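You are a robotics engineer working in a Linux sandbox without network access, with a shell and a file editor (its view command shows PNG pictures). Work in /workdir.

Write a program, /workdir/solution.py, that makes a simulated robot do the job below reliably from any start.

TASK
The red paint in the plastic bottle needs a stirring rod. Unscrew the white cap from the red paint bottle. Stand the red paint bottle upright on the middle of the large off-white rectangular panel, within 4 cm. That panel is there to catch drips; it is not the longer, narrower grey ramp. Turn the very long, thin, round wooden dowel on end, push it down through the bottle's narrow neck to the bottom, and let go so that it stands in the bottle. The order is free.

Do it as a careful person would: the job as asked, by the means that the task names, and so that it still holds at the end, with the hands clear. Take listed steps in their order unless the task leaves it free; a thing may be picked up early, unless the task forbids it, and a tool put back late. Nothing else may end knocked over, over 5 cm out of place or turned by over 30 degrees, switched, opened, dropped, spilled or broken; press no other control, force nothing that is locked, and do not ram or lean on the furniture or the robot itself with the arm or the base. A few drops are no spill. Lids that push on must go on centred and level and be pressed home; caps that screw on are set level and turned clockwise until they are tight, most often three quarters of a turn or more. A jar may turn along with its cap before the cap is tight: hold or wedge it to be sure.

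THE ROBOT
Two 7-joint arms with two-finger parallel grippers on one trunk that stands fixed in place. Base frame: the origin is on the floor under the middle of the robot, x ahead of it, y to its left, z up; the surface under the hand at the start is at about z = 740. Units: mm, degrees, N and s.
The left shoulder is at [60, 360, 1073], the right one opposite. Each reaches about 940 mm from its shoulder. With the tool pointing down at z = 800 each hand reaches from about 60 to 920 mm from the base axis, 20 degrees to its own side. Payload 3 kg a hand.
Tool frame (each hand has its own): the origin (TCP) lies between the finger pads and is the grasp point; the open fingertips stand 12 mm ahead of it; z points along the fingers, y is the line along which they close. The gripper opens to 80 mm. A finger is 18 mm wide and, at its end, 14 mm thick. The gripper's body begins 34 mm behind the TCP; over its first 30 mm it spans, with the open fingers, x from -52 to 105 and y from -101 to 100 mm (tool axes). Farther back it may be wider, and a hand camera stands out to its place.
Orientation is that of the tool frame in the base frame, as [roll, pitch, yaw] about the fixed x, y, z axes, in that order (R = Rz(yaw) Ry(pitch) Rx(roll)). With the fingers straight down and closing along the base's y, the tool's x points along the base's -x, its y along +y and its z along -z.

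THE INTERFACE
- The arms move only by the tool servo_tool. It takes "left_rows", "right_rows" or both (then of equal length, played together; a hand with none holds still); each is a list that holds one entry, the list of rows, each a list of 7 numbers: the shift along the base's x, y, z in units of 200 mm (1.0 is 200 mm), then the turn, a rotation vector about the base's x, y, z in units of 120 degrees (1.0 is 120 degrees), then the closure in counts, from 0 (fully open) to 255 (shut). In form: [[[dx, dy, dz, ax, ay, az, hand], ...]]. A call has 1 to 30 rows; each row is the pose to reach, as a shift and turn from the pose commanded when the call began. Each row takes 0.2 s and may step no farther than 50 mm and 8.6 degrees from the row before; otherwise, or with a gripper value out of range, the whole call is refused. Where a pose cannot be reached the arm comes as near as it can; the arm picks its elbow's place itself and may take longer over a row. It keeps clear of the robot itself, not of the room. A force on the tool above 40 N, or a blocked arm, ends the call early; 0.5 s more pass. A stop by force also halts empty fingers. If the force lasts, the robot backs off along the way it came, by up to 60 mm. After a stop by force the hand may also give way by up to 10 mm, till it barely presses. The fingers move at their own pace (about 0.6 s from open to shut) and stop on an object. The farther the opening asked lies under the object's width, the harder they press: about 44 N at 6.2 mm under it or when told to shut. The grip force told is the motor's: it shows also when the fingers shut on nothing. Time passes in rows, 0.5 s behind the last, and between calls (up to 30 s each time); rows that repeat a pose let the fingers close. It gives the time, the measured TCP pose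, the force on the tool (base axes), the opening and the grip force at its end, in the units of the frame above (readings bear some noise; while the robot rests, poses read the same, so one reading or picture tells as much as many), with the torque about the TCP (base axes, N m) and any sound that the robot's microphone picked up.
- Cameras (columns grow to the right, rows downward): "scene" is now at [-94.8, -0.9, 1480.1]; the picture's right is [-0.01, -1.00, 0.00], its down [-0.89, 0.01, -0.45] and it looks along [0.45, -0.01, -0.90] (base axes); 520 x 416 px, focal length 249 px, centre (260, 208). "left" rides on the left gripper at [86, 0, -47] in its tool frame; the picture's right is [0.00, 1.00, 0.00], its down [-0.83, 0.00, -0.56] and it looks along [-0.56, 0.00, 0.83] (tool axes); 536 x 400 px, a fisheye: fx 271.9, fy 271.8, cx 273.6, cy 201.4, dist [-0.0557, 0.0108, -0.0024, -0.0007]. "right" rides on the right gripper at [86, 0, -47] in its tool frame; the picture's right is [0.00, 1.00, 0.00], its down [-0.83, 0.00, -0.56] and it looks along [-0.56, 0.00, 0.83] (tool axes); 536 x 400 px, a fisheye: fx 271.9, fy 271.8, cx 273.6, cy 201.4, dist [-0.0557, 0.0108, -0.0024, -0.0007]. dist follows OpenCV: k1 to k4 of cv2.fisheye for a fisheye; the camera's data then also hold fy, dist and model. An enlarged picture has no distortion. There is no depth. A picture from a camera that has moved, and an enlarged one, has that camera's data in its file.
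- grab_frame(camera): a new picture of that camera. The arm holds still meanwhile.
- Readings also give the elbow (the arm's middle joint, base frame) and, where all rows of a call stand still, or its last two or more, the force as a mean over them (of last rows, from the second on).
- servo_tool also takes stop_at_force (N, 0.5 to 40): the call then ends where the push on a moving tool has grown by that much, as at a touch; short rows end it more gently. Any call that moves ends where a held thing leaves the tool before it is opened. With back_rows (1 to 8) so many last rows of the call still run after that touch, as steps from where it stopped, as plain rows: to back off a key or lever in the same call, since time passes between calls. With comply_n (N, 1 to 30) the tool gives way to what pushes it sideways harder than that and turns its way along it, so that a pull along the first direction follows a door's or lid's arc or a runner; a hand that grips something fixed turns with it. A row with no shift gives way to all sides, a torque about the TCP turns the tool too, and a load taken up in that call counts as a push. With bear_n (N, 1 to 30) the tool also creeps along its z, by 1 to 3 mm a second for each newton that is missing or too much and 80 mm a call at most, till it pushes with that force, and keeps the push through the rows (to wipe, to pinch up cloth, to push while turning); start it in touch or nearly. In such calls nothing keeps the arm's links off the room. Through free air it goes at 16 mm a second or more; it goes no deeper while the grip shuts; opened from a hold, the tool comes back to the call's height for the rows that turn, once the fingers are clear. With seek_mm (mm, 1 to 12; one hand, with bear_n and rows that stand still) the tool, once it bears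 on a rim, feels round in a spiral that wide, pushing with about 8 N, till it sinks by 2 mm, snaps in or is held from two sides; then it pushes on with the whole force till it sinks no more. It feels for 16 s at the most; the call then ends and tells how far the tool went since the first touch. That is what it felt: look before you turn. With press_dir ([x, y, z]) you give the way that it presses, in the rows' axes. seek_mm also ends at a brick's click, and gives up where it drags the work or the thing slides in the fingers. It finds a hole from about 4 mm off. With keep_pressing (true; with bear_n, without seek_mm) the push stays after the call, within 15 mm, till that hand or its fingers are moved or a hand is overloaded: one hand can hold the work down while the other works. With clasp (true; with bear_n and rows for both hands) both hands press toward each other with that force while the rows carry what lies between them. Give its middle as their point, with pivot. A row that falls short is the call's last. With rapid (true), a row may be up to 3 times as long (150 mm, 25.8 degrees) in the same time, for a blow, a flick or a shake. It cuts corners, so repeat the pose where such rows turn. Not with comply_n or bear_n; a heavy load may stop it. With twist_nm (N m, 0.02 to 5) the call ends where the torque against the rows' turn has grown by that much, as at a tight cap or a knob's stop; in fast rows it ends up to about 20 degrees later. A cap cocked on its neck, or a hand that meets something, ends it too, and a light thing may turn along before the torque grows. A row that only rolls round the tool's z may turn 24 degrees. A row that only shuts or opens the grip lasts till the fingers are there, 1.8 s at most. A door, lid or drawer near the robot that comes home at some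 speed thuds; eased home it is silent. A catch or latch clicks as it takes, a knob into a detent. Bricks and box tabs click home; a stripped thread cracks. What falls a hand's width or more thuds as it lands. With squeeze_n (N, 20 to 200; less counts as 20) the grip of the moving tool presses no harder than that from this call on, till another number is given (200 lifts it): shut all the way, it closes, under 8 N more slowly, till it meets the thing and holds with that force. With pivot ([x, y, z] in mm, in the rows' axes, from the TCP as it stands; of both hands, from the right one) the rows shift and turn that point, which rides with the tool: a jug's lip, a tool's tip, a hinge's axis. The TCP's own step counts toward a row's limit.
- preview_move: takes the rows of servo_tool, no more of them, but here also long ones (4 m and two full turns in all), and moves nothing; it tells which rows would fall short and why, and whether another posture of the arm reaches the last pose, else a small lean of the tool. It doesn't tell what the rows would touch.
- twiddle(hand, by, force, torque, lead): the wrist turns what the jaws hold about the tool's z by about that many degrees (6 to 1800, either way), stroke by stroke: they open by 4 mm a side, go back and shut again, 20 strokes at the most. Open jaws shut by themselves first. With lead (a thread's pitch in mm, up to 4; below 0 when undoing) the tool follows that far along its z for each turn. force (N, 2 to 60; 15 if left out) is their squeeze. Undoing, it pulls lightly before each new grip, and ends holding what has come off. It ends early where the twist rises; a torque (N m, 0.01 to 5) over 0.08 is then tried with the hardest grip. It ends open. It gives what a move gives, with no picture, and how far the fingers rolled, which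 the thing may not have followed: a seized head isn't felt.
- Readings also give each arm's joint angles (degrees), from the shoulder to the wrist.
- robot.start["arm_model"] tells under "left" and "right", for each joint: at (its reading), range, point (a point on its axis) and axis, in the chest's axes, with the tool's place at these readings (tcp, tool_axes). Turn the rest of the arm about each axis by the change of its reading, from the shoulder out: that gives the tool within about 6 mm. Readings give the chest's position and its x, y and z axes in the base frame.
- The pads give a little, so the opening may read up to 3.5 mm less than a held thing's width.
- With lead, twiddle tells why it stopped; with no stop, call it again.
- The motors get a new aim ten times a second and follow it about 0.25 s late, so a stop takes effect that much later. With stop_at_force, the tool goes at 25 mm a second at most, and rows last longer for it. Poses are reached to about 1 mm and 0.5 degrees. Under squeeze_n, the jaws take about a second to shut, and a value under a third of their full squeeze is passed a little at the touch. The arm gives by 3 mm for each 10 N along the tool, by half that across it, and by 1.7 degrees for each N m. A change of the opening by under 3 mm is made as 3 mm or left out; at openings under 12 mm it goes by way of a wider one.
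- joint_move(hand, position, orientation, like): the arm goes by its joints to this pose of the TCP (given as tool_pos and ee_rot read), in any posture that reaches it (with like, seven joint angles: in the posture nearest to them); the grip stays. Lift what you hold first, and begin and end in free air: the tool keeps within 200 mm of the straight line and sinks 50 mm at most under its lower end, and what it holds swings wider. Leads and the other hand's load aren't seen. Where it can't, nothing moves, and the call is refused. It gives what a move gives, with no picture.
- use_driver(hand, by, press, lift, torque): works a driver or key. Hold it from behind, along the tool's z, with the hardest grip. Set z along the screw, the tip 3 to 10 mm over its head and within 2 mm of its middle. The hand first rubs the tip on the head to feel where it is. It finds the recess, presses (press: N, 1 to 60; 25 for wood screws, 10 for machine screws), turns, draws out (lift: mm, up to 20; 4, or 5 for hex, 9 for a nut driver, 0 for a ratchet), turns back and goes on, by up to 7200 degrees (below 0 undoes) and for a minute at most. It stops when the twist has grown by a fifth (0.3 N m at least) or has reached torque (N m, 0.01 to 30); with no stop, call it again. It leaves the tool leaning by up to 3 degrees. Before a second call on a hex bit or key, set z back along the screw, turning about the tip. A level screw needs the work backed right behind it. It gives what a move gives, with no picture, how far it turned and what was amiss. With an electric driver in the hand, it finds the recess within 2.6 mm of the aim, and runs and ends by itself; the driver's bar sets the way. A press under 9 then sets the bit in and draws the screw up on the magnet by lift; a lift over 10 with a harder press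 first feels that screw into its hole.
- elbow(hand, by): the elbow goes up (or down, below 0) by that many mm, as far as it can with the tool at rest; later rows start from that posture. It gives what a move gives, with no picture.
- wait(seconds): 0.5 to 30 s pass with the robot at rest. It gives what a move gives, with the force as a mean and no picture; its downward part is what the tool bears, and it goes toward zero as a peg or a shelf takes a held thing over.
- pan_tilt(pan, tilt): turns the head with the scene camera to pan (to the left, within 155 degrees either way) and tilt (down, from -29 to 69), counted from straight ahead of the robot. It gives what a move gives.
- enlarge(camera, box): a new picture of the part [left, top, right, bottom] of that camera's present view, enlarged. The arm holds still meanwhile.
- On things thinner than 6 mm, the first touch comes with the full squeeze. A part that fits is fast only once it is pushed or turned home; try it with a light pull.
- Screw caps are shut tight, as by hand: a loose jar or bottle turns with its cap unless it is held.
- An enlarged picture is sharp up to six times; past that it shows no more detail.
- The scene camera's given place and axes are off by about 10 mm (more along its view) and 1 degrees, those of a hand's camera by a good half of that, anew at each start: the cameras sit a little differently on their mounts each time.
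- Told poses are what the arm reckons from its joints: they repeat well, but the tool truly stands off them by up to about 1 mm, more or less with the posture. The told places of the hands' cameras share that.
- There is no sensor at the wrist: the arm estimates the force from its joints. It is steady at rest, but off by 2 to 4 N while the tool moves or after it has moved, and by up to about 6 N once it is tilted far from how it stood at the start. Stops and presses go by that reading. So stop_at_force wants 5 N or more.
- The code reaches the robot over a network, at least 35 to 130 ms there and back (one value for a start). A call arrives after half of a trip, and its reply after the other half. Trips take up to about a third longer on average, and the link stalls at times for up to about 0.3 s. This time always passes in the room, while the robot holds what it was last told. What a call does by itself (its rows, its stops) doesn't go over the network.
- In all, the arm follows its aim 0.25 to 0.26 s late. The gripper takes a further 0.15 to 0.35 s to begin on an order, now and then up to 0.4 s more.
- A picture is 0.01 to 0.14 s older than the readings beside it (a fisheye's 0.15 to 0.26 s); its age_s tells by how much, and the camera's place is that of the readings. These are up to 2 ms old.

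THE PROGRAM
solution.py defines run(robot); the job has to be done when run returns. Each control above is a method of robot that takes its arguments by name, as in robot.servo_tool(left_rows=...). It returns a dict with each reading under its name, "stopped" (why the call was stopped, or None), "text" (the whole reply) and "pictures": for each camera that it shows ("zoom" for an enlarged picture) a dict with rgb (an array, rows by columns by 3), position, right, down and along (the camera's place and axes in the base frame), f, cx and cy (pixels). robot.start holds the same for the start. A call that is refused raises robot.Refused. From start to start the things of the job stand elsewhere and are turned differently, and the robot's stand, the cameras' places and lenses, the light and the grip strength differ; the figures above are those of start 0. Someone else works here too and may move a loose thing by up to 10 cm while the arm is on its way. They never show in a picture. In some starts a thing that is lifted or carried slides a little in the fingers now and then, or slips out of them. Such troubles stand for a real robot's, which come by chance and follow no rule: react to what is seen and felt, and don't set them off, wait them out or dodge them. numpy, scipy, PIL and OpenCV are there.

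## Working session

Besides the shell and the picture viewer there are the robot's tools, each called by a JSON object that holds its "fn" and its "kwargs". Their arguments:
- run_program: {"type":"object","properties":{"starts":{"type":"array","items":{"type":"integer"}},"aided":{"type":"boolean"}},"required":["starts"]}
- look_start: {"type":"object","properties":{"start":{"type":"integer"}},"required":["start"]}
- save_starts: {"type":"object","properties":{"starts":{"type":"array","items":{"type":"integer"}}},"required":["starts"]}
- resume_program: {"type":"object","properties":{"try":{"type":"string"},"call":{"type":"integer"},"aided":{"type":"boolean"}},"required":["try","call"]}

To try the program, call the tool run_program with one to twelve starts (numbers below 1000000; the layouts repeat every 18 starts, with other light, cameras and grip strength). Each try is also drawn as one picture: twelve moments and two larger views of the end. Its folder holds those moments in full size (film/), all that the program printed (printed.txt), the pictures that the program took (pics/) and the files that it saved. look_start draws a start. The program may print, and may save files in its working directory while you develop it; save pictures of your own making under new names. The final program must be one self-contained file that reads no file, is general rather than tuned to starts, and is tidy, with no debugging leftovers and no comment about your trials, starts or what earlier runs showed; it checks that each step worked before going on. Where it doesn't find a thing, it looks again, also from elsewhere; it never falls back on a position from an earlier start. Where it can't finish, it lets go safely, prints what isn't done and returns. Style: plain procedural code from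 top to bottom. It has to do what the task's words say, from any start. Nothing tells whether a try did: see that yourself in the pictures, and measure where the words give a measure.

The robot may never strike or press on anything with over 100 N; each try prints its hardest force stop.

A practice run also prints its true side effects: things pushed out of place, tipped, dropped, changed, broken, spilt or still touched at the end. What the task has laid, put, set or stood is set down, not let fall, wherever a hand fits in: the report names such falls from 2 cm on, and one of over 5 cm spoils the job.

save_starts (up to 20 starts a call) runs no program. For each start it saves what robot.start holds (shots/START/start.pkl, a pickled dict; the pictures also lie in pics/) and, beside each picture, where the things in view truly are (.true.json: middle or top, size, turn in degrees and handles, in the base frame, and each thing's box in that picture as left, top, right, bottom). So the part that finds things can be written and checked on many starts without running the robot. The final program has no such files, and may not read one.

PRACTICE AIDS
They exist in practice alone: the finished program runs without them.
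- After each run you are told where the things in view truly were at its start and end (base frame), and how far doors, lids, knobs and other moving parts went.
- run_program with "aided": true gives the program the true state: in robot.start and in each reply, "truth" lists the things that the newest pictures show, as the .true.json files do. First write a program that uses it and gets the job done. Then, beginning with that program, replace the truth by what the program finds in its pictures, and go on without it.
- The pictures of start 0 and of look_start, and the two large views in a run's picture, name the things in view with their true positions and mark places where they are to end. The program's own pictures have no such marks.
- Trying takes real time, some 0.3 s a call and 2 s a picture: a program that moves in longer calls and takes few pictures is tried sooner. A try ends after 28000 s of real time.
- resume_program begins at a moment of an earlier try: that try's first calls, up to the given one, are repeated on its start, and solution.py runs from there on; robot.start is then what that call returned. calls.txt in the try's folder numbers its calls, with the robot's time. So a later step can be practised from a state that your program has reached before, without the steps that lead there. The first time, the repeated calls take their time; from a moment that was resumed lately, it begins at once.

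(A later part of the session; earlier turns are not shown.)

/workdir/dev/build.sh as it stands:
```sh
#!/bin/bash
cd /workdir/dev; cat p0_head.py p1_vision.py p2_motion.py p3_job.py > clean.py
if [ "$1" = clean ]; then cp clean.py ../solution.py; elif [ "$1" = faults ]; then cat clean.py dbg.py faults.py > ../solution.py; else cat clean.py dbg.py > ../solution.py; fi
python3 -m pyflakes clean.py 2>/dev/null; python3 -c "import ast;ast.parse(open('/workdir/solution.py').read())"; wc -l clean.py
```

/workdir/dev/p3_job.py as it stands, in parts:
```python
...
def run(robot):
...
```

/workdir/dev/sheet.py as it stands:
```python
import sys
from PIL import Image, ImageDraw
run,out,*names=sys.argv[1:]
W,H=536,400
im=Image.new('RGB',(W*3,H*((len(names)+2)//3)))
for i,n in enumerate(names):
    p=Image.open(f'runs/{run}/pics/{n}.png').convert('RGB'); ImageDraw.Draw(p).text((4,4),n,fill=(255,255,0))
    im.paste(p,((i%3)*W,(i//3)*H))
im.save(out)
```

{"fn": "run_program", "kwargs": {"starts": [10141,10158,10011,10016]}}

```text
start 10141: the program ran to its end; ended at 274 s after 174 calls; force stops 0; side effects: none; picture: runs/054_start10141/film.png
truly, at the start (base frame, mm): red paint bottle middle [454.0, 20.0, 806.0], turned -114.0 degrees; spare floor panel middle [496.0, 521.0, 744.0], turned -42.0 degrees; wooden dowel middle [500.0, -172.0, 742.0], turned -30.0 degrees; lid middle [454.0, 20.0, 862.0], turned -114.0 degrees
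truly, at the end (base frame, mm): red paint bottle middle [483.0, 512.0, 814.0], turned -114.0 degrees; spare floor panel middle [496.0, 521.0, 744.0], turned -42.0 degrees; wooden dowel middle [476.0, 513.0, 892.0], turned -180.0 degrees; lid middle [465.0, -72.0, 754.0], turned 130.0 degrees; model skip middle [730.0, 55.0, 763.0], turned 0.0 degrees; spare wheel middle [720.0, -195.0, 751.0], turned -90.0 degrees
truly, parts that move: near cab door turns from 0 (shut) to 80 (open) degrees: 0 at the start, 0 to 0 on the way, 0 at the end; truck front wheels turns from 0 (shut) to 360 (open) degrees: -0 at the start, -0 to -0 on the way, -0 at the end; far cab door turns from 0 (shut) to 80 (open) degrees: 0 at the start, 0 to 0 on the way, 0 at the end
274 The open bottle stands on the panel with the dowel in it.

start 10158: the program ran to its end; ended at 260 s after 162 calls; force stops 0; side effects: none; picture: runs/054_start10158/film.png
truly, at the start (base frame, mm): red paint bottle middle [568.0, 34.0, 806.0], turned -50.0 degrees; spare floor panel middle [455.0, 440.0, 744.0], turned 146.0 degrees; wooden dowel middle [450.0, -272.0, 742.0], turned -30.0 degrees; lid middle [568.0, 34.0, 862.0], turned -50.0 degrees; paint brush middle [764.0, 241.0, 745.0], turned 5.0 degrees; paint stirrer middle [791.0, 284.0, 744.0], turned -10.0 degrees; spare wheel middle [670.0, -295.0, 751.0], turned -90.0 degrees; model timber middle [735.0, -188.0, 747.0], turned -85.0 degrees; model timber middle [750.0, -210.0, 747.0], turned -86.0 degrees; yellow duster middle [773.0, 106.0, 740.0], its own corners [[673.0, 210.0, 741.0], [667.0, 12.0, 741.0], [866.0, 6.0, 742.0], [872.0, 203.0, 741.0]], 100% lying open; mixing cup middle [870.0, 380.0,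 770.0], turned -90.0 degrees; model skip middle [680.0, -45.0, 763.0], turned 0.0 degrees; model timber middle [760.0, -125.0, 747.0], turned -104.0 degrees; model pallet middle [775.0, -305.0, 745.0], turned -99.0 degrees; paint pot middle [895.0, 290.0, 763.0], turned -90.0 degrees; green battery middle [680.0, -400.0, 750.0], turned -86.0 degrees
truly, at the end (base frame, mm): red paint bottle middle [450.0, 451.0, 814.0], turned -48.0 degrees; spare floor panel middle [455.0, 440.0, 744.0], turned 146.0 degrees; wooden dowel middle [444.0, 451.0, 892.0], turned 180.0 degrees; lid middle [458.0, -69.0, 754.0], turned -163.0 degrees; model skip middle [680.0, -45.0, 763.0], turned 0.0 degrees; model timber middle [735.0, -188.0, 747.0], turned -85.0 degrees; model timber middle [760.0, -125.0, 747.0], turned -104.0 degrees
truly, parts that move: near cab door turns from 0 (shut) to 80 (open) degrees: 0 at the start, 0 to 0 on the way, 0 at the end; far cab door turns from 0 (shut) to 80 (open) degrees: 0 at the start, 0 to 0 on the way, 0 at the end; truck front wheels turns from 0 (shut) to 360 (open) degrees: -0 at the start, -0 to -0 on the way, -0 at the end; drill switch turns from 0 (shut) to 24 (open) degrees: -0 at the start, -0 to -0 on the way, -0 at the end
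260 The open bottle stands on the panel with the dowel in it.

start 10011: the program ran to its end; ended at 257 s after 163 calls; force stops 0; side effects: none; picture: runs/054_start10011/film.png
truly, at the start (base frame, mm): red paint bottle middle [401.0, 151.0, 806.0], turned 122.0 degrees; spare floor panel middle [465.0, 431.0, 744.0], turned -24.0 degrees; wooden dowel middle [450.0, -172.0, 742.0], turned -30.0 degrees; lid middle [401.0, 151.0, 862.0], turned 121.0 degrees; model skip middle [680.0, 55.0, 763.0], turned 0.0 degrees
truly, at the end (base frame, mm): red paint bottle middle [458.0, 433.0, 814.0], turned 122.0 degrees; spare floor panel middle [465.0, 431.0, 744.0], turned -24.0 degrees; wooden dowel middle [459.0, 427.0, 892.0], turned -178.0 degrees; lid middle [436.0, -72.0, 754.0], turned 6.0 degrees; model skip middle [680.0, 55.0, 763.0], turned 0.0 degrees; spare wheel middle [670.0, -195.0, 751.0], turned -90.0 degrees; model timber middle [735.0, -88.0, 747.0], turned -85.0 degrees; model timber middle [750.0, -110.0, 747.0], turned -86.0 degrees; model timber middle [760.0, -25.0, 747.0], turned -104.0 degrees
truly, parts that move: near cab door turns from 0 (shut) to 80 (open) degrees: 0 at the start, 0 to 0 on the way, 0 at the end; far cab door turns from 0 (shut) to 80 (open) degrees: 0 at the start, 0 to 0 on the way, 0 at the end; truck front wheels turns from 0 (shut) to 360 (open) degrees: -0 at the start, -0 to -0 on the way, -0 at the end
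257 The open bottle stands on the panel with the dowel in it.

start 10016: the program ran to its end; ended at 267 s after 172 calls; force stops 0; side effects: none; picture: runs/054_start10016/film.png
truly, at the start (base frame, mm): red paint bottle middle [564.0, -103.0, 806.0], turned 85.0 degrees; spare floor panel middle [414.0, 382.0, 744.0], turned -178.0 degrees; wooden dowel middle [450.0, -272.0, 742.0], turned -30.0 degrees; lid middle [564.0, -103.0, 862.0], turned 85.0 degrees; spare wheel middle [670.0, -295.0, 751.0], turned -90.0 degrees; far cab door middle [549.0, -595.0, 899.0], turned to 0.0 degrees (shut 0.0, open 80.0); green battery middle [680.0, -400.0, 750.0], turned -86.0 degrees; model timber middle [735.0, -188.0, 747.0], turned -85.0 degrees; model timber middle [750.0, -210.0, 747.0], turned -86.0 degrees; model skip middle [680.0, -45.0, 763.0], turned 0.0 degrees; model pallet middle [775.0, -305.0, 745.0], turned -99.0 degrees; near cab door middle [375.0, -595.0, 899.0], turned to 0.0 degrees (shut 0.0, open 80.0); model timber middle [760.0, -125.0, 747.0], turned -104.0 degrees; paint brush middle [764.0, 241.0, 745.0], turned 5.0 degrees
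truly, at the end (base frame, mm): red paint bottle middle [416.0, 384.0, 814.0], turned 84.0 degrees; spare floor panel middle [414.0, 382.0, 744.0], turned -178.0 degrees; wooden dowel middle [422.0, 385.0, 892.0], turned -176.0 degrees; lid middle [458.0, -73.0, 754.0], turned -33.0 degrees; model skip middle [680.0, -45.0, 763.0], turned 0.0 degrees; model timber middle [735.0, -188.0, 747.0], turned -85.0 degrees; model timber middle [760.0, -125.0, 747.0], turned -104.0 degrees
truly, parts that move: far cab door turns from 0 (shut) to 80 (open) degrees: 0 at the start, 0 to 0 on the way, 0 at the end; near cab door turns from 0 (shut) to 80 (open) degrees: 0 at the start, 0 to 0 on the way, 0 at the end; truck front wheels turns from 0 (shut) to 360 (open) degrees: -0 at the start, -0 to -0 on the way, -0 at the end
267 The open bottle stands on the panel with the dowel in it.
```

```bash
cd /workdir && for r in runs/054_*; do echo $r; grep -E "find_hanging|measure_tip \(" $r/trace.txt | cut -c1-140; done; dev/build.sh clean && cp solution.py dev/final_v8.py && diff dev/final_v7.py solution.py; awk 'length>120' solution.py | wc -l
```

```text
runs/054_start10011
 171.4 find_hanging_dowel  -> (239.71, -0.18) < find_hanging_dowel
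 171.4 find_hanging_dowel  -> (302.03, -0.18) < find_hanging_dowel
 178.2 find_hanging_dowel  -> (245.08, -0.18) < find_hanging_dowel
 178.2 find_hanging_dowel  -> (308.26, -0.18) < find_hanging_dowel
 178.2 measure_tip (, [   0.     9.5 -190.5]) -> [   0.8   10.2 -191.6] < insert_dowel
 204.3 find_hanging_dowel  -> (271.23, -0.20) < find_hanging_dowel
runs/054_start10016
 172.7 find_hanging_dowel  -> (225.30, -0.16) < find_hanging_dowel
 172.7 find_hanging_dowel  -> (288.93, -0.16) < find_hanging_dowel
 180.1 find_hanging_dowel  -> (230.59, -0.16) < find_hanging_dowel
 180.1 find_hanging_dowel  -> (294.79, -0.16) < find_hanging_dowel
 180.1 measure_tip (, [   0.     9.5 -190.5]) -> [   0.5   12.1 -192.3] < insert_dowel
 206.1 find_hanging_dowel  -> (254.22, 0.03) < find_hanging_dowel
runs/054_start10141
 180.4 find_hanging_dowel  -> (253.64, -0.14) < find_hanging_dowel
 180.4 find_hanging_dowel  -> (316.24, -0.15) < find_hanging_dowel
 187.9 find_hanging_dowel  -> (258.60, -0.14) < find_hanging_dowel
 187.9 find_hanging_dowel  -> (322.00, -0.12) < find_hanging_dowel
 187.9 measure_tip (, [   0.     9.5 -190.5]) -> [   1.7   10.2 -190.9] < insert_dowel
 213.6 find_hanging_dowel  -> (275.50, 0.07) < find_hanging_dowel
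runs/054_start10158
 170.6 find_hanging_dowel  -> (226.74, -0.23) < find_hanging_dowel
 170.6 find_hanging_dowel  -> (288.49, -0.24) < find_hanging_dowel
 177.9 find_hanging_dowel  -> (231.61, -0.24) < find_hanging_dowel
 177.9 find_hanging_dowel  -> (294.41, -0.26) < find_hanging_dowel
 177.9 measure_tip (, [   0.     9.5 -190.5]) -> [   0.2    8.9 -198.3] < insert_dowel
 204.7 find_hanging_dowel  -> (257.66, -0.16) < find_hanging_dowel
1070 clean.py
330c330
<         hangs_from_above = now[max(rows[0] - 12, 0), columns[0]].max() < 15
---
>         hangs_from_above = rows[0] < 12 or now[rows[0] - 12, columns[0]].max() < 15
641c641
<     expect(abs(misfit[:, :2]).max() < 2 and abs(solution[2:]).max() < 25, "the bottle moved while it was measured")
---
>     expect(abs(misfit[:, :2]).max() < 2 and abs(solution[2:]).max() < 35, "the bottle moved while it was measured")
916c916
<     """Hangs the dowel left and right of the neck, in the left camera's view.
---
>     """Hangs the dowel left and right of the neck, in the left camera's view; if it does not show, at other places.
920,927c920,930
<     headings = heading_of(job.bottle - eye) + np.array([-31, 31])
<     pics, hands = [], []
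<     for heading in headings:
<         station = point(eye[:2] + 125 * toward(heading), job.bottle[2] + MOUTH - 18)
<         move(job, "right", station - tip, speed=25)
<         pics.append(look(job, "left"))
<         hands.append(position(job, "right"))
<         move(job, "right", home, speed=25)
---
>     for sides in ([-31, 31], [-26, 37], [-37, 26]):
>         headings, pics, hands = heading_of(job.bottle - eye) + np.array(sides), [], []
>         for heading in headings:
>             station = point(eye[:2] + 125 * toward(heading), job.bottle[2] + MOUTH - 18)
>             move(job, "right", station - tip, speed=25)
>             pics.append(look(job, "left"))
>             hands.append(position(job, "right"))
>             move(job, "right", home, speed=25)
>         sights = [find_hanging_dowel(*view) for view in zip(pics, pics[::-1], headings)]
>         if all(sights) or not holds(job, "right"):
>             break
929d931
<     sights = [find_hanging_dowel(*view) for view in zip(pics, pics[::-1], headings)]
0
```

{"fn": "run_program", "kwargs": {"starts": [800,801,802,803,804,805,806,807,808,809,810,811]}}

```text
start 800: the program ran to its end; ended at 262 s after 156 calls; force stops 0; side effects: none; picture: runs/055_start800/film.png
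truly, at the start (base frame, mm): red paint bottle middle [564.0, -103.0, 806.0], turned 85.0 degrees; spare floor panel middle [414.0, 382.0, 744.0], turned -178.0 degrees; wooden dowel middle [450.0, -272.0, 742.0], turned -30.0 degrees; lid middle [564.0, -103.0, 862.0], turned 85.0 degrees; far cab door middle [549.0, -595.0, 899.0], turned to 0.0 degrees (shut 0.0, open 80.0); near cab door middle [375.0, -595.0, 899.0], turned to 0.0 degrees (shut 0.0, open 80.0); spare wheel middle [670.0, -295.0, 751.0], turned -90.0 degrees; paint brush middle [764.0, 241.0, 745.0], turned 5.0 degrees; yellow duster middle [773.0, 106.0, 740.0], its own corners [[673.0, 210.0, 741.0], [667.0, 12.0, 741.0], [866.0, 6.0, 742.0], [872.0, 203.0, 741.0]], 100% lying open; green battery middle [680.0, -400.0, 750.0], turned -86.0 degrees; paint stirrer middle [791.0, 284.0, 744.0], turned -10.0 degrees; model skip middle [680.0, -45.0, 763.0], turned 0.0 degrees
truly, at the end (base frame, mm): red paint bottle middle [408.0, 384.0, 814.0], turned 82.0 degrees; spare floor panel middle [414.0, 382.0, 744.0], turned -178.0 degrees; wooden dowel middle [407.0, 391.0, 892.0], turned -178.0 degrees; lid middle [457.0, -69.0, 754.0], turned -30.0 degrees; model skip middle [680.0, -45.0, 763.0], turned 0.0 degrees; model timber middle [735.0, -188.0, 747.0], turned -85.0 degrees; model timber middle [760.0, -125.0, 747.0], turned -104.0 degrees
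truly, parts that move: far cab door turns from 0 (shut) to 80 (open) degrees: 0 at the start, 0 to 0 on the way, 0 at the end; near cab door turns from 0 (shut) to 80 (open) degrees: 0 at the start, 0 to 0 on the way, 0 at the end; truck front wheels turns from 0 (shut) to 360 (open) degrees: -0 at the start, -0 to -0 on the way, -0 at the end
The open bottle stands on the panel with the dowel in it.

start 801: the program ran to its end; ended at 265 s after 166 calls; force stops 0; side effects: none; picture: runs/055_start801/film.png
truly, at the start (base frame, mm): red paint bottle middle [415.0, 277.0, 806.0], turned -8.0 degrees; spare floor panel middle [456.0, 525.0, 744.0], turned 139.0 degrees; wooden dowel middle [450.0, -222.0, 742.0], turned -30.0 degrees; lid middle [415.0, 277.0, 862.0], turned -8.0 degrees; model skip middle [680.0, 5.0, 763.0], turned 0.0 degrees
truly, at the end (base frame, mm): red paint bottle middle [448.0, 526.0, 814.0], turned -12.0 degrees; spare floor panel middle [456.0, 525.0, 744.0], turned 139.0 degrees; wooden dowel middle [448.0, 525.0, 892.0], turned 171.0 degrees; lid middle [458.0, -71.0, 754.0], turned -123.0 degrees; model skip middle [680.0, 5.0, 763.0], turned 0.0 degrees; spare wheel middle [670.0, -245.0, 751.0], turned -90.0 degrees; model timber middle [735.0, -138.0, 747.0], turned -85.0 degrees; model timber middle [760.0, -75.0, 747.0], turned -104.0 degrees; model timber middle [750.0, -160.0, 747.0], turned -86.0 degrees
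truly, parts that move: near cab door turns from 0 (shut) to 80 (open) degrees: 0 at the start, 0 to 0 on the way, 0 at the end; far cab door turns from 0 (shut) to 80 (open) degrees: 0 at the start, 0 to 0 on the way, 0 at the end; truck front wheels turns from 0 (shut) to 360 (open) degrees: -0 at the start, -0 to -0 on the way, -0 at the end; drill switch turns from 0 (shut) to 24 (open) degrees: -0 at the start, -0 to -0 on the way, -0 at the end
The open bottle stands on the panel with the dowel in it.

start 802: the program ran to its end; ended at 238 s after 154 calls; force stops 0; side effects: none; picture: runs/055_start802/film.png
truly, at the start (base frame, mm): red paint bottle middle [534.0, 103.0, 806.0], turned 145.0 degrees; spare floor panel middle [465.0, 285.0, 744.0], turned -127.0 degrees; wooden dowel middle [450.0, -222.0, 742.0], turned -30.0 degrees; model timber middle [735.0, -138.0, 747.0], turned -85.0 degrees; spare wheel middle [670.0, -245.0, 751.0], turned -90.0 degrees; model timber middle [750.0, -160.0, 747.0], turned -86.0 degrees; model timber middle [760.0, -75.0, 747.0], turned -104.0 degrees; lid middle [534.0, 103.0, 862.0], turned 145.0 degrees; model skip middle [680.0, 5.0, 763.0], turned 0.0 degrees; model pallet middle [775.0, -255.0, 745.0], turned -99.0 degrees; blue model drum middle [895.0, -150.0, 771.0], turned -90.0 degrees; cup of nuts middle [805.0, 15.0, 770.0], turned -90.0 degrees; green battery middle [680.0, -350.0, 750.0], turned -86.0 degrees; blue model drum middle [908.0, -108.0, 771.0], turned -20.0 degrees; model pallet middle [875.0, -290.0, 745.0], turned -117.0 degrees; stray screw middle [614.0, 543.0, 742.0], turned -111.0 degrees
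truly, at the end (base frame, mm): red paint bottle middle [465.0, 288.0, 814.0], turned 145.0 degrees; spare floor panel middle [465.0, 285.0, 744.0], turned -127.0 degrees; wooden dowel middle [465.0, 295.0, 892.0], turned -179.0 degrees; lid middle [458.0, -70.0, 754.0], turned 32.0 degrees; model skip middle [680.0, 5.0, 763.0], turned 0.0 degrees; spare wheel middle [670.0, -245.0, 751.0], turned -90.0 degrees; model timber middle [735.0, -138.0, 747.0], turned -85.0 degrees; model timber middle [760.0, -75.0, 747.0], turned -104.0 degrees; model timber middle [750.0, -160.0, 747.0], turned -86.0 degrees
truly, parts that move: near cab door turns from 0 (shut) to 80 (open) degrees: 0 at the start, 0 to 0 on the way, 0 at the end; far cab door turns from 0 (shut) to 80 (open) degrees: 0 at the start, 0 to 0 on the way, 0 at the end; truck front wheels turns from 0 (shut) to 360 (open) degrees: -0 at the start, -0 to -0 on the way, -0 at the end
The open bottle stands on the panel with the dowel in it.

start 803: the program ran to its end; ended at 256 s after 159 calls; force stops 0; side effects: none; picture: runs/055_start803/film.png
truly, at the start (base frame, mm): red paint bottle middle [578.0, 136.0, 806.0], turned 126.0 degrees; spare floor panel middle [509.0, 434.0, 744.0], turned 58.0 degrees; wooden dowel middle [500.0, -222.0, 742.0], turned -30.0 degrees; lid middle [578.0, 136.0, 862.0], turned 126.0 degrees; model skip middle [730.0, 5.0, 763.0], turned 0.0 degrees; model timber middle [785.0, -138.0, 747.0], turned -85.0 degrees; spare wheel middle [720.0, -245.0, 751.0], turned -90.0 degrees; model timber middle [810.0, -75.0, 747.0], turned -104.0 degrees; model timber middle [800.0, -160.0, 747.0], turned -86.0 degrees
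truly, at the end (base frame, mm): red paint bottle middle [508.0, 438.0, 814.0], turned 129.0 degrees; spare floor panel middle [509.0, 434.0, 744.0], turned 58.0 degrees; wooden dowel middle [508.0, 444.0, 892.0], turned -179.0 degrees; lid middle [476.0, -68.0, 754.0], turned 11.0 degrees; model skip middle [730.0, 5.0, 763.0], turned 0.0 degrees; spare wheel middle [720.0, -245.0, 751.0], turned -90.0 degrees
truly, parts that move: near cab door turns from 0 (shut) to 80 (open) degrees: 0 at the start, 0 to 0 on the way, 0 at the end; far cab door turns from 0 (shut) to 80 (open) degrees: 0 at the start, 0 to 0 on the way, 0 at the end; truck front wheels turns from 0 (shut) to 360 (open) degrees: -0 at the start, -0 to -0 on the way, -0 at the end
The open bottle stands on the panel with the dowel in it.

start 804: the program ran to its end; ended at 252 s after 154 calls; force stops 0; side effects: none; picture: runs/055_start804/film.png
truly, at the start (base frame, mm): red paint bottle middle [547.0, 92.0, 806.0], turned -95.0 degrees; spare floor panel middle [531.0, 474.0, 744.0], turned -3.0 degrees; wooden dowel middle [500.0, -272.0, 742.0], turned -30.0 degrees; lid middle [547.0, 92.0, 862.0], turned -95.0 degrees; model skip middle [730.0, -45.0, 763.0], turned 0.0 degrees; paint brush middle [814.0, 241.0, 745.0], turned 5.0 degrees; spare wheel middle [720.0, -295.0, 751.0], turned -90.0 degrees
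truly, at the end (base frame, mm): red paint bottle middle [540.0, 468.0, 814.0], turned -98.0 degrees; spare floor panel middle [531.0, 474.0, 744.0], turned -3.0 degrees; wooden dowel middle [540.0, 461.0, 892.0], turned -176.0 degrees; lid middle [476.0, -72.0, 754.0], turned 146.0 degrees; model skip middle [730.0, -45.0, 763.0], turned 0.0 degrees
truly, parts that move: near cab door turns from 0 (shut) to 80 (open) degrees: 0 at the start, 0 to 0 on the way, 0 at the end; far cab door turns from 0 (shut) to 80 (open) degrees: 0 at the start, 0 to 0 on the way, 0 at the end; truck front wheels turns from 0 (shut) to 360 (open) degrees: -0 at the start, -0 to -0 on the way, -0 at the end; drill switch turns from 0 (shut) to 24 (open) degrees: -0 at the start, -0 to -0 on the way, -0 at the end
The open bottle stands on the panel with the dowel in it.

start 805: the program ran to its end; ended at 284 s after 173 calls; force stops 0; side effects: none; picture: runs/055_start805/film.png
truly, at the start (base frame, mm): red paint bottle middle [512.0, 330.0, 806.0], turned -118.0 degrees; spare floor panel middle [479.0, 492.0, 744.0], turned -139.0 degrees; wooden dowel middle [500.0, -172.0, 742.0], turned -30.0 degrees; lid middle [512.0, 330.0, 862.0], turned -118.0 degrees
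truly, at the end (base frame, mm): red paint bottle middle [484.0, 492.0, 814.0], turned -112.0 degrees; spare floor panel middle [479.0, 492.0, 744.0], turned -139.0 degrees; wooden dowel middle [484.0, 485.0, 892.0], turned -176.0 degrees; lid middle [479.0, -68.0, 754.0], turned 129.0 degrees; model skip middle [730.0, 55.0, 763.0], turned 0.0 degrees; spare wheel middle [720.0, -195.0, 751.0], turned -90.0 degrees; model timber middle [785.0, -88.0, 747.0], turned -85.0 degrees
truly, parts that move: near cab door turns from 0 (shut) to 80 (open) degrees: 0 at the start, 0 to 0 on the way, 0 at the end; far cab door turns from 0 (shut) to 80 (open) degrees: 0 at the start, 0 to 0 on the way, 0 at the end; truck front wheels turns from 0 (shut) to 360 (open) degrees: -0 at the start, -0 to -0 on the way, -0 at the end
The open bottle stands on the panel with the dowel in it.

start 806: the program ran to its end; ended at 282 s after 176 calls; force stops 0; side effects: none; picture: runs/055_start806/film.png
truly, at the start (base frame, mm): red paint bottle middle [540.0, 173.0, 806.0], turned 45.0 degrees; spare floor panel middle [508.0, 571.0, 744.0], turned 123.0 degrees; wooden dowel middle [450.0, -172.0, 742.0], turned -30.0 degrees; lid middle [540.0, 173.0, 862.0], turned 45.0 degrees; model skip middle [680.0, 55.0, 763.0], turned 0.0 degrees
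truly, at the end (base frame, mm): red paint bottle middle [509.0, 577.0, 814.0], turned 45.0 degrees; spare floor panel middle [508.0, 571.0, 744.0], turned 123.0 degrees; wooden dowel middle [516.0, 577.0, 892.0], turned 180.0 degrees; lid middle [578.0, 5.0, 755.0], turned 0.0 degrees; model skip middle [680.0, 55.0, 763.0], turned 0.0 degrees; spare wheel middle [670.0, -195.0, 751.0], turned -90.0 degrees; model timber middle [735.0, -88.0, 747.0], turned -85.0 degrees; model timber middle [750.0, -110.0, 747.0], turned -86.0 degrees; model timber middle [760.0, -25.0, 747.0], turned -104.0 degrees
truly, parts that move: near cab door turns from 0 (shut) to 80 (open) degrees: 0 at the start, 0 to 0 on the way, 0 at the end; far cab door turns from 0 (shut) to 80 (open) degrees: 0 at the start, 0 to 0 on the way, 0 at the end; truck front wheels turns from 0 (shut) to 360 (open) degrees: -0 at the start, -0 to -0 on the way, -0 at the end; drill switch turns from 0 (shut) to 24 (open) degrees: -0 at the start, -0 to -0 on the way, -0 at the end
Setback: the cap clings to a finger.
The open bottle stands on the panel with the dowel in it.

start 807: the program ran to its end; ended at 265 s after 160 calls; force stops 0; side effects: none; picture: runs/055_start807/film.png
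truly, at the start (base frame, mm): red paint bottle middle [630.0, -131.0, 806.0], turned 89.0 degrees; spare floor panel middle [464.0, 434.0, 744.0], turned -109.0 degrees; wooden dowel middle [500.0, -272.0, 742.0], turned -30.0 degrees; lid middle [630.0, -131.0, 862.0], turned 89.0 degrees; near cab door middle [425.0, -595.0, 899.0], turned to 0.0 degrees (shut 0.0, open 80.0); far cab door middle [599.0, -595.0, 899.0], turned to 0.0 degrees (shut 0.0, open 80.0); spare wheel middle [720.0, -295.0, 751.0], turned -90.0 degrees; model truck middle [512.0, -807.0, 885.0], turned -90.0 degrees
truly, at the end (base frame, mm): red paint bottle middle [460.0, 437.0, 814.0], turned 89.0 degrees; spare floor panel middle [464.0, 434.0, 744.0], turned -110.0 degrees; wooden dowel middle [460.0, 431.0, 892.0], turned -179.0 degrees; lid middle [475.0, -70.0, 754.0], turned -27.0 degrees; model skip middle [730.0, -45.0, 763.0], turned 0.0 degrees
truly, parts that move: near cab door turns from 0 (shut) to 80 (open) degrees: 0 at the start, 0 to 0 on the way, 0 at the end; far cab door turns from 0 (shut) to 80 (open) degrees: 0 at the start, 0 to 0 on the way, 0 at the end; truck front wheels turns from 0 (shut) to 360 (open) degrees: -0 at the start, -0 to -0 on the way, -0 at the end
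The open bottle stands on the panel with the dowel in it.

start 808: the program ran to its end; ended at 254 s after 163 calls; force stops 0; side effects: none; picture: runs/055_start808/film.png
truly, at the start (base frame, mm): red paint bottle middle [441.0, 38.0, 806.0], turned 60.0 degrees; spare floor panel middle [475.0, 386.0, 744.0], turned -82.0 degrees; wooden dowel middle [450.0, -222.0, 742.0], turned -30.0 degrees; lid middle [441.0, 38.0, 862.0], turned 60.0 degrees
truly, at the end (base frame, mm): red paint bottle middle [467.0, 389.0, 814.0], turned 58.0 degrees; spare floor panel middle [475.0, 386.0, 744.0], turned -82.0 degrees; wooden dowel middle [467.0, 396.0, 892.0], turned 179.0 degrees; lid middle [457.0, -75.0, 754.0], turned -59.0 degrees; model skip middle [680.0, 5.0, 763.0], turned 0.0 degrees; spare wheel middle [670.0, -245.0, 751.0], turned -90.0 degrees; model timber middle [735.0, -138.0, 747.0], turned -85.0 degrees; model timber middle [760.0, -75.0, 747.0], turned -104.0 degrees
truly, parts that move: near cab door turns from 0 (shut) to 80 (open) degrees: 0 at the start, 0 to 0 on the way, 0 at the end; far cab door turns from 0 (shut) to 80 (open) degrees: 0 at the start, 0 to 0 on the way, 0 at the end; truck front wheels turns from 0 (shut) to 360 (open) degrees: -0 at the start, -0 to -0 on the way, -0 at the end
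Setback: the dowel is not where it was.
The open bottle stands on the panel with the dowel in it.

start 809: the program ran to its end; ended at 250 s after 152 calls; force stops 0; side effects: none; picture: runs/055_start809/film.png
truly, at the start (base frame, mm): red paint bottle middle [582.0, 156.0, 806.0], turned -97.0 degrees; spare floor panel middle [410.0, 251.0, 744.0], turned -82.0 degrees; wooden dowel middle [450.0, -172.0, 742.0], turned -30.0 degrees; lid middle [582.0, 156.0, 862.0], turned -97.0 degrees
truly, at the end (base frame, mm): red paint bottle middle [413.0, 252.0, 814.0], turned -99.0 degrees; spare floor panel middle [410.0, 251.0, 744.0], turned -82.0 degrees; wooden dowel middle [412.0, 251.0, 892.0], turned 178.0 degrees; lid middle [435.0, -64.0, 754.0], turned 148.0 degrees; model skip middle [680.0, 55.0, 763.0], turned 0.0 degrees; spare wheel middle [670.0, -195.0, 751.0], turned -90.0 degrees; model timber middle [735.0, -88.0, 747.0], turned -85.0 degrees; model timber middle [750.0, -110.0, 747.0], turned -86.0 degrees; model timber middle [760.0, -25.0, 747.0], turned -104.0 degrees
truly, parts that move: near cab door turns from 0 (shut) to 80 (open) degrees: 0 at the start, 0 to 0 on the way, 0 at the end; far cab door turns from 0 (shut) to 80 (open) degrees: 0 at the start, 0 to 0 on the way, 0 at the end; truck front wheels turns from 0 (shut) to 360 (open) degrees: -0 at the start, -0 to -0 on the way, -0 at the end
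The open bottle stands on the panel with the dowel in it.

start 810: the program ran to its end; ended at 245 s after 153 calls; force stops 0; side effects: none; picture: runs/055_start810/film.png
truly, at the start (base frame, mm): red paint bottle middle [396.0, 56.0, 806.0], turned -92.0 degrees; spare floor panel middle [472.0, 371.0, 744.0], turned -19.0 degrees; wooden dowel middle [450.0, -222.0, 742.0], turned -30.0 degrees; lid middle [396.0, 56.0, 862.0], turned -92.0 degrees; spare wheel middle [670.0, -245.0, 751.0], turned -90.0 degrees; model skip middle [680.0, 5.0, 763.0], turned 0.0 degrees; model timber middle [735.0, -138.0, 747.0], turned -85.0 degrees; model timber middle [750.0, -160.0, 747.0], turned -86.0 degrees; model timber middle [760.0, -75.0, 747.0], turned -104.0 degrees
truly, at the end (base frame, mm): red paint bottle middle [472.0, 370.0, 814.0], turned -92.0 degrees; spare floor panel middle [472.0, 371.0, 744.0], turned -19.0 degrees; wooden dowel middle [466.0, 368.0, 892.0], turned -178.0 degrees; lid middle [451.0, -71.0, 754.0], turned 152.0 degrees; model skip middle [680.0, 5.0, 763.0], turned 0.0 degrees; spare wheel middle [670.0, -245.0, 751.0], turned -90.0 degrees; model timber middle [735.0, -138.0, 747.0], turned -85.0 degrees; model timber middle [760.0, -75.0, 747.0], turned -104.0 degrees; model timber middle [750.0, -160.0, 747.0], turned -86.0 degrees
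truly, parts that move: near cab door turns from 0 (shut) to 80 (open) degrees: 0 at the start, 0 to 0 on the way, 0 at the end; far cab door turns from 0 (shut) to 80 (open) degrees: 0 at the start, 0 to 0 on the way, 0 at the end; truck front wheels turns from 0 (shut) to 360 (open) degrees: -0 at the start, -0 to -0 on the way, -0 at the end
The open bottle stands on the panel with the dowel in it.

start 811: the program ran to its end; ended at 250 s after 156 calls; force stops 0; side effects: none; picture: runs/055_start811/film.png
truly, at the start (base frame, mm): red paint bottle middle [334.0, -14.0, 806.0], turned 152.0 degrees; spare floor panel middle [465.0, 433.0, 744.0], turned -65.0 degrees; wooden dowel middle [400.0, -222.0, 742.0], turned -30.0 degrees; lid middle [334.0, -14.0, 862.0], turned 152.0 degrees; spare wheel middle [620.0, -245.0, 751.0], turned -90.0 degrees; model timber middle [685.0, -138.0, 747.0], turned -85.0 degrees; model timber middle [700.0, -160.0, 747.0], turned -86.0 degrees; green battery middle [630.0, -350.0, 750.0], turned -86.0 degrees; model skip middle [630.0, 5.0, 763.0], turned 0.0 degrees; far cab door middle [499.0, -545.0, 899.0], turned to 0.0 degrees (shut 0.0, open 80.0); model pallet middle [725.0, -255.0, 745.0], turned -99.0 degrees; model timber middle [710.0, -75.0, 747.0], turned -104.0 degrees; paint brush middle [714.0, 291.0, 745.0], turned 5.0 degrees; yellow duster middle [723.0, 156.0, 740.0], its own corners [[623.0, 260.0, 741.0], [617.0, 62.0, 741.0], [816.0, 56.0, 742.0], [822.0, 253.0, 741.0]], 100% lying open; near cab door middle [325.0, -545.0, 899.0], turned to 0.0 degrees (shut 0.0, open 80.0)
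truly, at the end (base frame, mm): red paint bottle middle [455.0, 430.0, 814.0], turned 165.0 degrees; spare floor panel middle [465.0, 433.0, 744.0], turned -65.0 degrees; wooden dowel middle [448.0, 430.0, 892.0], turned -175.0 degrees; lid middle [427.0, -57.0, 754.0], turned 41.0 degrees; model skip middle [630.0, 5.0, 763.0], turned 0.0 degrees; model timber middle [685.0, -138.0, 747.0], turned -85.0 degrees; model timber middle [710.0, -75.0, 747.0], turned -104.0 degrees; spare wheel middle [620.0, -245.0, 751.0], turned -90.0 degrees; model timber middle [700.0, -160.0, 747.0], turned -86.0 degrees; cup of nuts middle [755.0, 15.0, 770.0], turned -90.0 degrees
truly, parts that move: far cab door turns from 0 (shut) to 80 (open) degrees: 0 at the start, 0 to 0 on the way, 0 at the end; near cab door turns from 0 (shut) to 80 (open) degrees: 0 at the start, 0 to 0 on the way, 0 at the end; truck front wheels turns from 0 (shut) to 360 (open) degrees: -0 at the start, -0 to -0 on the way, -0 at the end; drill switch turns from 0 (shut) to 24 (open) degrees: -0 at the start, -0 to -0 on the way, -0 at the end
The open bottle stands on the panel with the dowel in it.
```

```bash
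cd /workdir && ls runs/055_start806/pics | grep png | sed -n 14,34p | tr '\n' ' '; python3 - <<'EOF'
import glob,os,subprocess
n=[os.path.basename(f)[:-4] for f in sorted(glob.glob('/workdir/runs/055_start806/pics/*.png'))]
n=[x for x in n if int(x[:3])>75][:9]
subprocess.run(['python3','dev/sheet.py','055_start806','/tmp/a.png',*n],cwd='/workdir')
EOF
```

```text
031_right.png 042_right.png 047_right.png 053_right.png 098_right.png 112_left.png 118_right.png 122_right.png 125_right.png 129_right.png 138_left.png 140_left.png 143_left.png 159_left.png 161_left.png 163_left.png 165_left.png 168_left.png 170_left.png 172_left.png 174_left.png 
```

View /tmp/a.png

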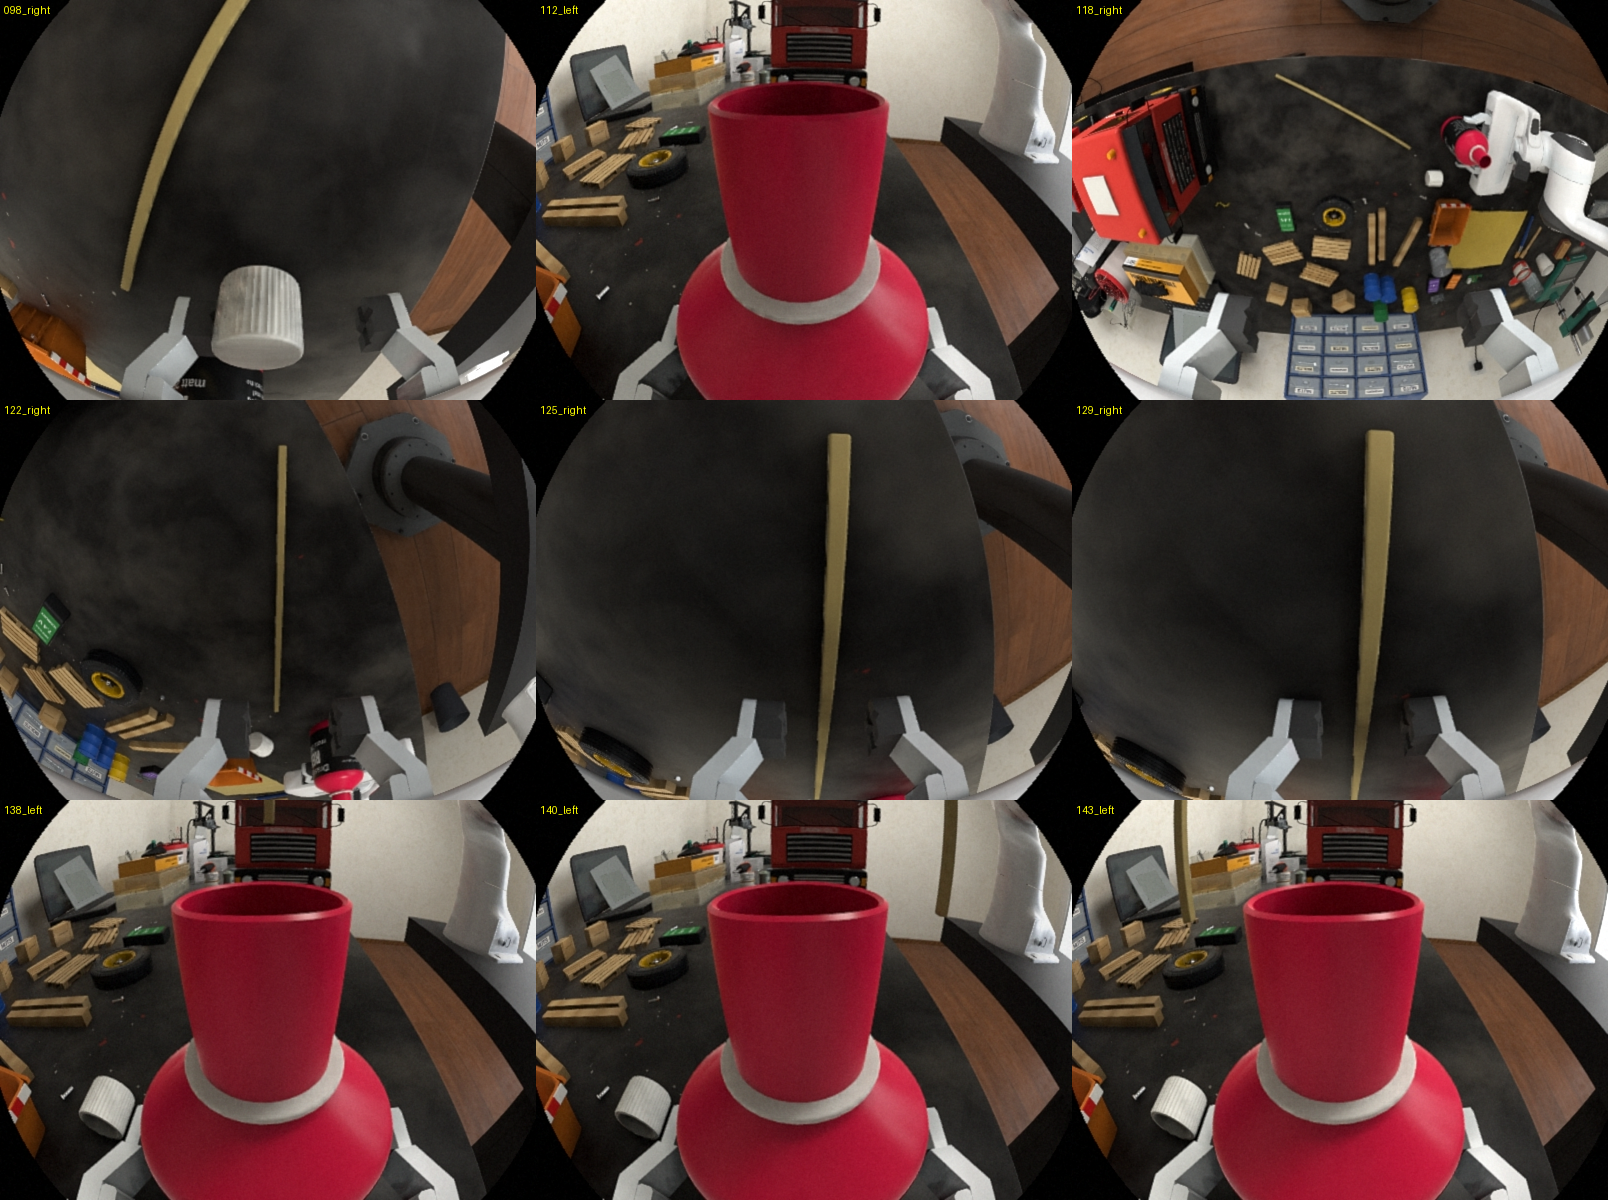

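```bash
cd /workdir; sed -n 72,98p runs/055_start806/calls.txt | cut -c1-200 | tr '\n' ';'; echo; ls runs | grep -E "^04[1-9]" | tr '\n' ' '; for r in runs/04[2-9]*; do echo $r; cat $r/printed.txt | head -12 | cut -c1-200; done
```

```text
72 118.3 s servo_tool;73 120.7 s servo_tool;74 122.2 s servo_tool;75 123.5 s servo_tool;76 124.6 s servo_tool;77 126.0 s servo_tool;78 126.1 s grab_frame;79 127.5 s servo_tool;80 128.7 s servo_tool;81 130.9 s servo_tool;82 133.1 s servo_tool;83 135.4 s servo_tool;84 137.0 s servo_tool;85 138.6 s servo_tool;86 140.2 s servo_tool;87 141.4 s servo_tool;88 142.4 s servo_tool;89 143.4 s servo_tool;90 143.4 s grab_frame;91 145.2 s servo_tool;92 147.0 s servo_tool;93 152.9 s servo_tool;94 153.0 s grab_frame;95 154.7 s servo_tool;96 157.8 s servo_tool;97 159.4 s servo_tool;98 159.5 s grab_frame;
041_start10020 041_start10028 041_start10030 041_start10042 041_start10075 041_start10077 041_start10080 041_start10087 041_start10102 041_start10103 041_start10120 041_start505 042_start10102 043_start10102 044_start10102 045_start10102 046_start10102 047_start10102 048_start10102 049_start10102 runs/042_start10102
held [ 432.9 -170.8  759.9] 28.6 [-0.8, 1.0, 0.9] [([433.0, -172.0, 754.0], 0, -92.0)]
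loose [ 432.9 -170.8  759.9] 33.5 [-0.7, 1.0, 0.6] [([431.0, -172.0, 754.0], 2, -92.0)]
open [ 432.9 -170.8  759.9] 52.5 [-0.6, 1.0, 0.6] [([421.0, -172.0, 754.0], 2, -92.0)]
up15 [ 433.2 -171.1  774.5] 52.5 [0.3, 1.2, -0.6] [([421.0, -172.0, 769.0], 1, -92.0)]
up40 [ 432.9 -170.9  800. ] 52.5 [0.2, 1.1, -0.2] [([421.0, -172.0, 795.0], 1, -92.0)]
runs/043_start10102
open [ 433.  -170.8  769.6] 52.5 [0.1, 0.0, -0.4] [([421.0, -172.0, 764.0], 1, -92.0)]
regrip [ 433.1 -171.2  769.4] 52.8 [0.1, 1.6, -0.7] [([431.0, -171.0, 754.0], 0, -94.0)]
down2 [ 433.2 -171.3  758.3] 52.8 [0.9, 0.4, 0.5] [([431.0, -171.0, 754.0], 0, -94.0)]
after2 [ 432.9 -171.4  767.7] 52.8 [0.8, -0.4, 0.8] [([431.0, -171.0, 754.0], 0, -94.0)]
down4 [ 433.4 -170.9  756.4] 52.8 [0.7, 0.9, 0.0] [([431.0, -171.0, 754.0], 0, -94.0)]
after4 [ 432.9 -170.9  766.1] 52.8 [-0.3, 0.5, -0.3] [([431.0, -171.0, 754.0], 0, -94.0)]
down6 [ 433.2 -170.5  753.8] 52.8 [-0.3, 1.1, 0.8] [([431.0, -171.0, 754.0], 0, -94.0)]
after6 [ 432.8 -171.3  763.5] 52.8 [-0.1, 0.6, 1.0] [([431.0, -171.0, 754.0], 0, -94.0)]
wide [ 433.  -171.2  763.6] 79.8 [0.2, 0.5, -0.5] [([431.0, -171.0, 754.0], 0, -94.0)]
runs/044_start10102
   fit (array([ 430.9 , -167.05,  740.  ]), np.float64(0.15122567358563893))
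   fit (array([ 419.9, -164.8,  740. ]), np.float64(0.08754860710035099))
open [ 432.8 -171.4  771.9] 52.5 [0.8, 1.0, 0.1] [([421.0, -173.0, 766.0], 1, -92.0)]
   fit (array([ 417.9, -158.8,  740. ]), np.float64(0.5959513563506539))
after2 [ 433.4 -170.9  772.1] 52.5 [0.8, -0.1, 0.7] [([421.0, -172.0, 766.0], 1, -92.0)]
   fit (array([ 418.4, -158.8,  740. ]), np.float64(0.6168786872729102))
after4 [ 432.9 -170.9  771.6] 52.5 [0.2, 0.7, 0.0] [([421.0, -172.0, 766.0], 1, -92.0)]
   fit (array([ 417.9 , -157.55,  740.  ]), np.float64(0.5563696171400073))
after6 [ 433.3 -171.1  771.7] 52.5 [0.0, 0.2, -0.7] [([422.0, -171.0, 754.0], 0, -91.0)]
   fit (array([ 421.4 , -166.55,  740.  ]), np.float64(0.3731801612168481))
   fit (array([ 420.15, -166.55,  740.  ]), np.float64(0.14721099845258703))
regrip [ 433.2 -171.1  772.1] 52.5 [0.2, 1.1, 0.3] [([421.0, -172.0, 767.0], 3, -89.0)]
runs/045_start10102
round 0
   stands False [ 433.1 -171.2  775.5] 52.5 [0.4, 1.0, 0.2] [([421.0, -172.0, 770.0], 1, -92.0)]
   stands True [ 432.8 -171.6  769.7] 52.8 [0.1, 0.6, 0.1] [([433.0, -172.0, 754.0], 0, -92.0)]
round 1
   stands True [ 433.2 -171.4  774.9] 52.8 [0.5, -0.8, -0.6] [([433.0, -171.0, 754.0], 0, -92.0)]
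round 2
   stands False [ 433.3 -171.4  775.9] 52.5 [-0.1, 0.2, -0.2] [([445.0, -171.0, 771.0], 3, -92.0)]
   stands True [ 433.2 -171.3  769.6] 53.0 [1.1, 0.8, 0.3] [([445.0, -171.0, 765.0], 3, -92.0)]
round 3
   stands False [ 433.2 -170.6  775.5] 52.8 [0.7, 0.0, 0.5] [([445.0, -171.0, 771.0], 3, -92.0)]
   stands True [ 432.9 -170.8  769.7] 53.0 [-0.1, 0.6, -0.8] [([445.0, -171.0, 764.0], 2, -91.0)]
round 4
runs/046_start10102
0 clung [421.0, -172.0, 771.0] -92.0 remedy 0 False [0.9, -0.3, 0.6] -> ([430.0, -172.0, 754.0], 0, -90.0) True
1 free [431.0, -173.0, 754.0] -92.0
2 free [433.0, -173.0, 754.0] -92.0
3 clung [422.0, -173.0, 770.0] -92.0 remedy 1 False [-1.5, -1.2, 15.8] -> ([422.0, -172.0, 754.0], 0, -85.0) True
4 free [422.0, -173.0, 754.0] -92.0
5 free [421.0, -172.0, 754.0] -92.0
6 clung [433.0, -172.0, 771.0] -92.0 remedy 0 False [1.7, 0.4, -0.2] -> ([423.0, -173.0, 754.0], 0, -91.0) True
7 free [423.0, -172.0, 754.0] -92.0
8 clung [412.0, -172.0, 770.0] -92.0 remedy 1 False [-0.8, -2.5, 19.8] -> ([412.0, -172.0, 754.0], 0, -79.0) True
9 free [411.0, -171.0, 754.0] -92.0
10 free [413.0, -171.0, 754.0] -92.0
11 free [413.0, -172.0, 754.0] -92.0
runs/047_start10102
[ 407.9 -171.1  760.3] 28.6 270.09999999999997
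0 free [410.0, -180.0, 754.0] -88.0
1 free [412.0, -180.0, 754.0] -92.0
2 free [412.0, -180.0, 754.0] -91.0
3 free [412.0, -180.0, 754.0] -92.0
4 free [411.0, -180.0, 754.0] -90.0
5 free [413.0, -180.0, 754.0] -92.0
6 free [414.0, -180.0, 754.0] -91.0
7 clung [426.0, -180.0, 770.0] -92.0 False [1.0, 1.1, -0.4] -> ([424.0, -194.0, 754.0], 0, -96.0) True
8 clung [413.0, -194.0, 771.0] -91.0 False [-8.1, -2.3, 18.4] -> ([413.0, -195.0, 771.0], 3, -91.0) False
9 clung [413.0, -194.0, 770.0] -91.0 False [-9.1, -4.0, 18.0] -> ([413.0, -195.0, 770.0], 3, -92.0) False
10 clung [412.0, -195.0, 771.0] -92.0 False [-9.1, -4.1, 19.2] -> ([412.0, -194.0, 771.0], 3, -92.0) False
runs/048_start10102
0 CLUNG(28.6, 27.7) -92; -> 754.0; 1 CLUNG(28.6, 18.4) -92; -> 770.0
runs/049_start10102
  touch -1.0 28.6 [0.1, 0.0, 1.0]
  released [0.1, 0.2, 0.8] [('bottle', [497.0, -67.0, 806.0], 0, 23.0), ('lid', [421.0, -172.0, 754.0], 2, -92.0)]
0 the cap clings to a finger
  touch 0.3 28.9 [0.0, 1.0, 0.8]
  released [0.3, 0.7, 0.0] [('bottle', [497.0, -67.0, 807.0], 0, 22.0), ('lid', [497.0, -67.0, 866.0], 0, -57.0)]
  neck shows False [('bottle', [497.0, -66.0, 807.0], 0, 22.0), ('lid', [497.0, -66.0, 866.0], 0, -57.0)]
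  touch -1.5 28.6 [1.0, 0.1, 1.6]
  released [1.3, 0.1, 1.1] [('bottle', [497.0, -66.0, 806.0], 0, 23.0), ('lid', [433.0, -171.0, 754.0], 0, -89.0)]
1 stands
  touch -1.6 28.6 [0.8, 1.6, 1.4]
  released [1.3, 1.7, 0.3] [('bottle', [497.0, -66.0, 807.0], 0, 23.0), ('lid', [435.0, -171.0, 754.0], 0, -92.0)]
2 stands
```

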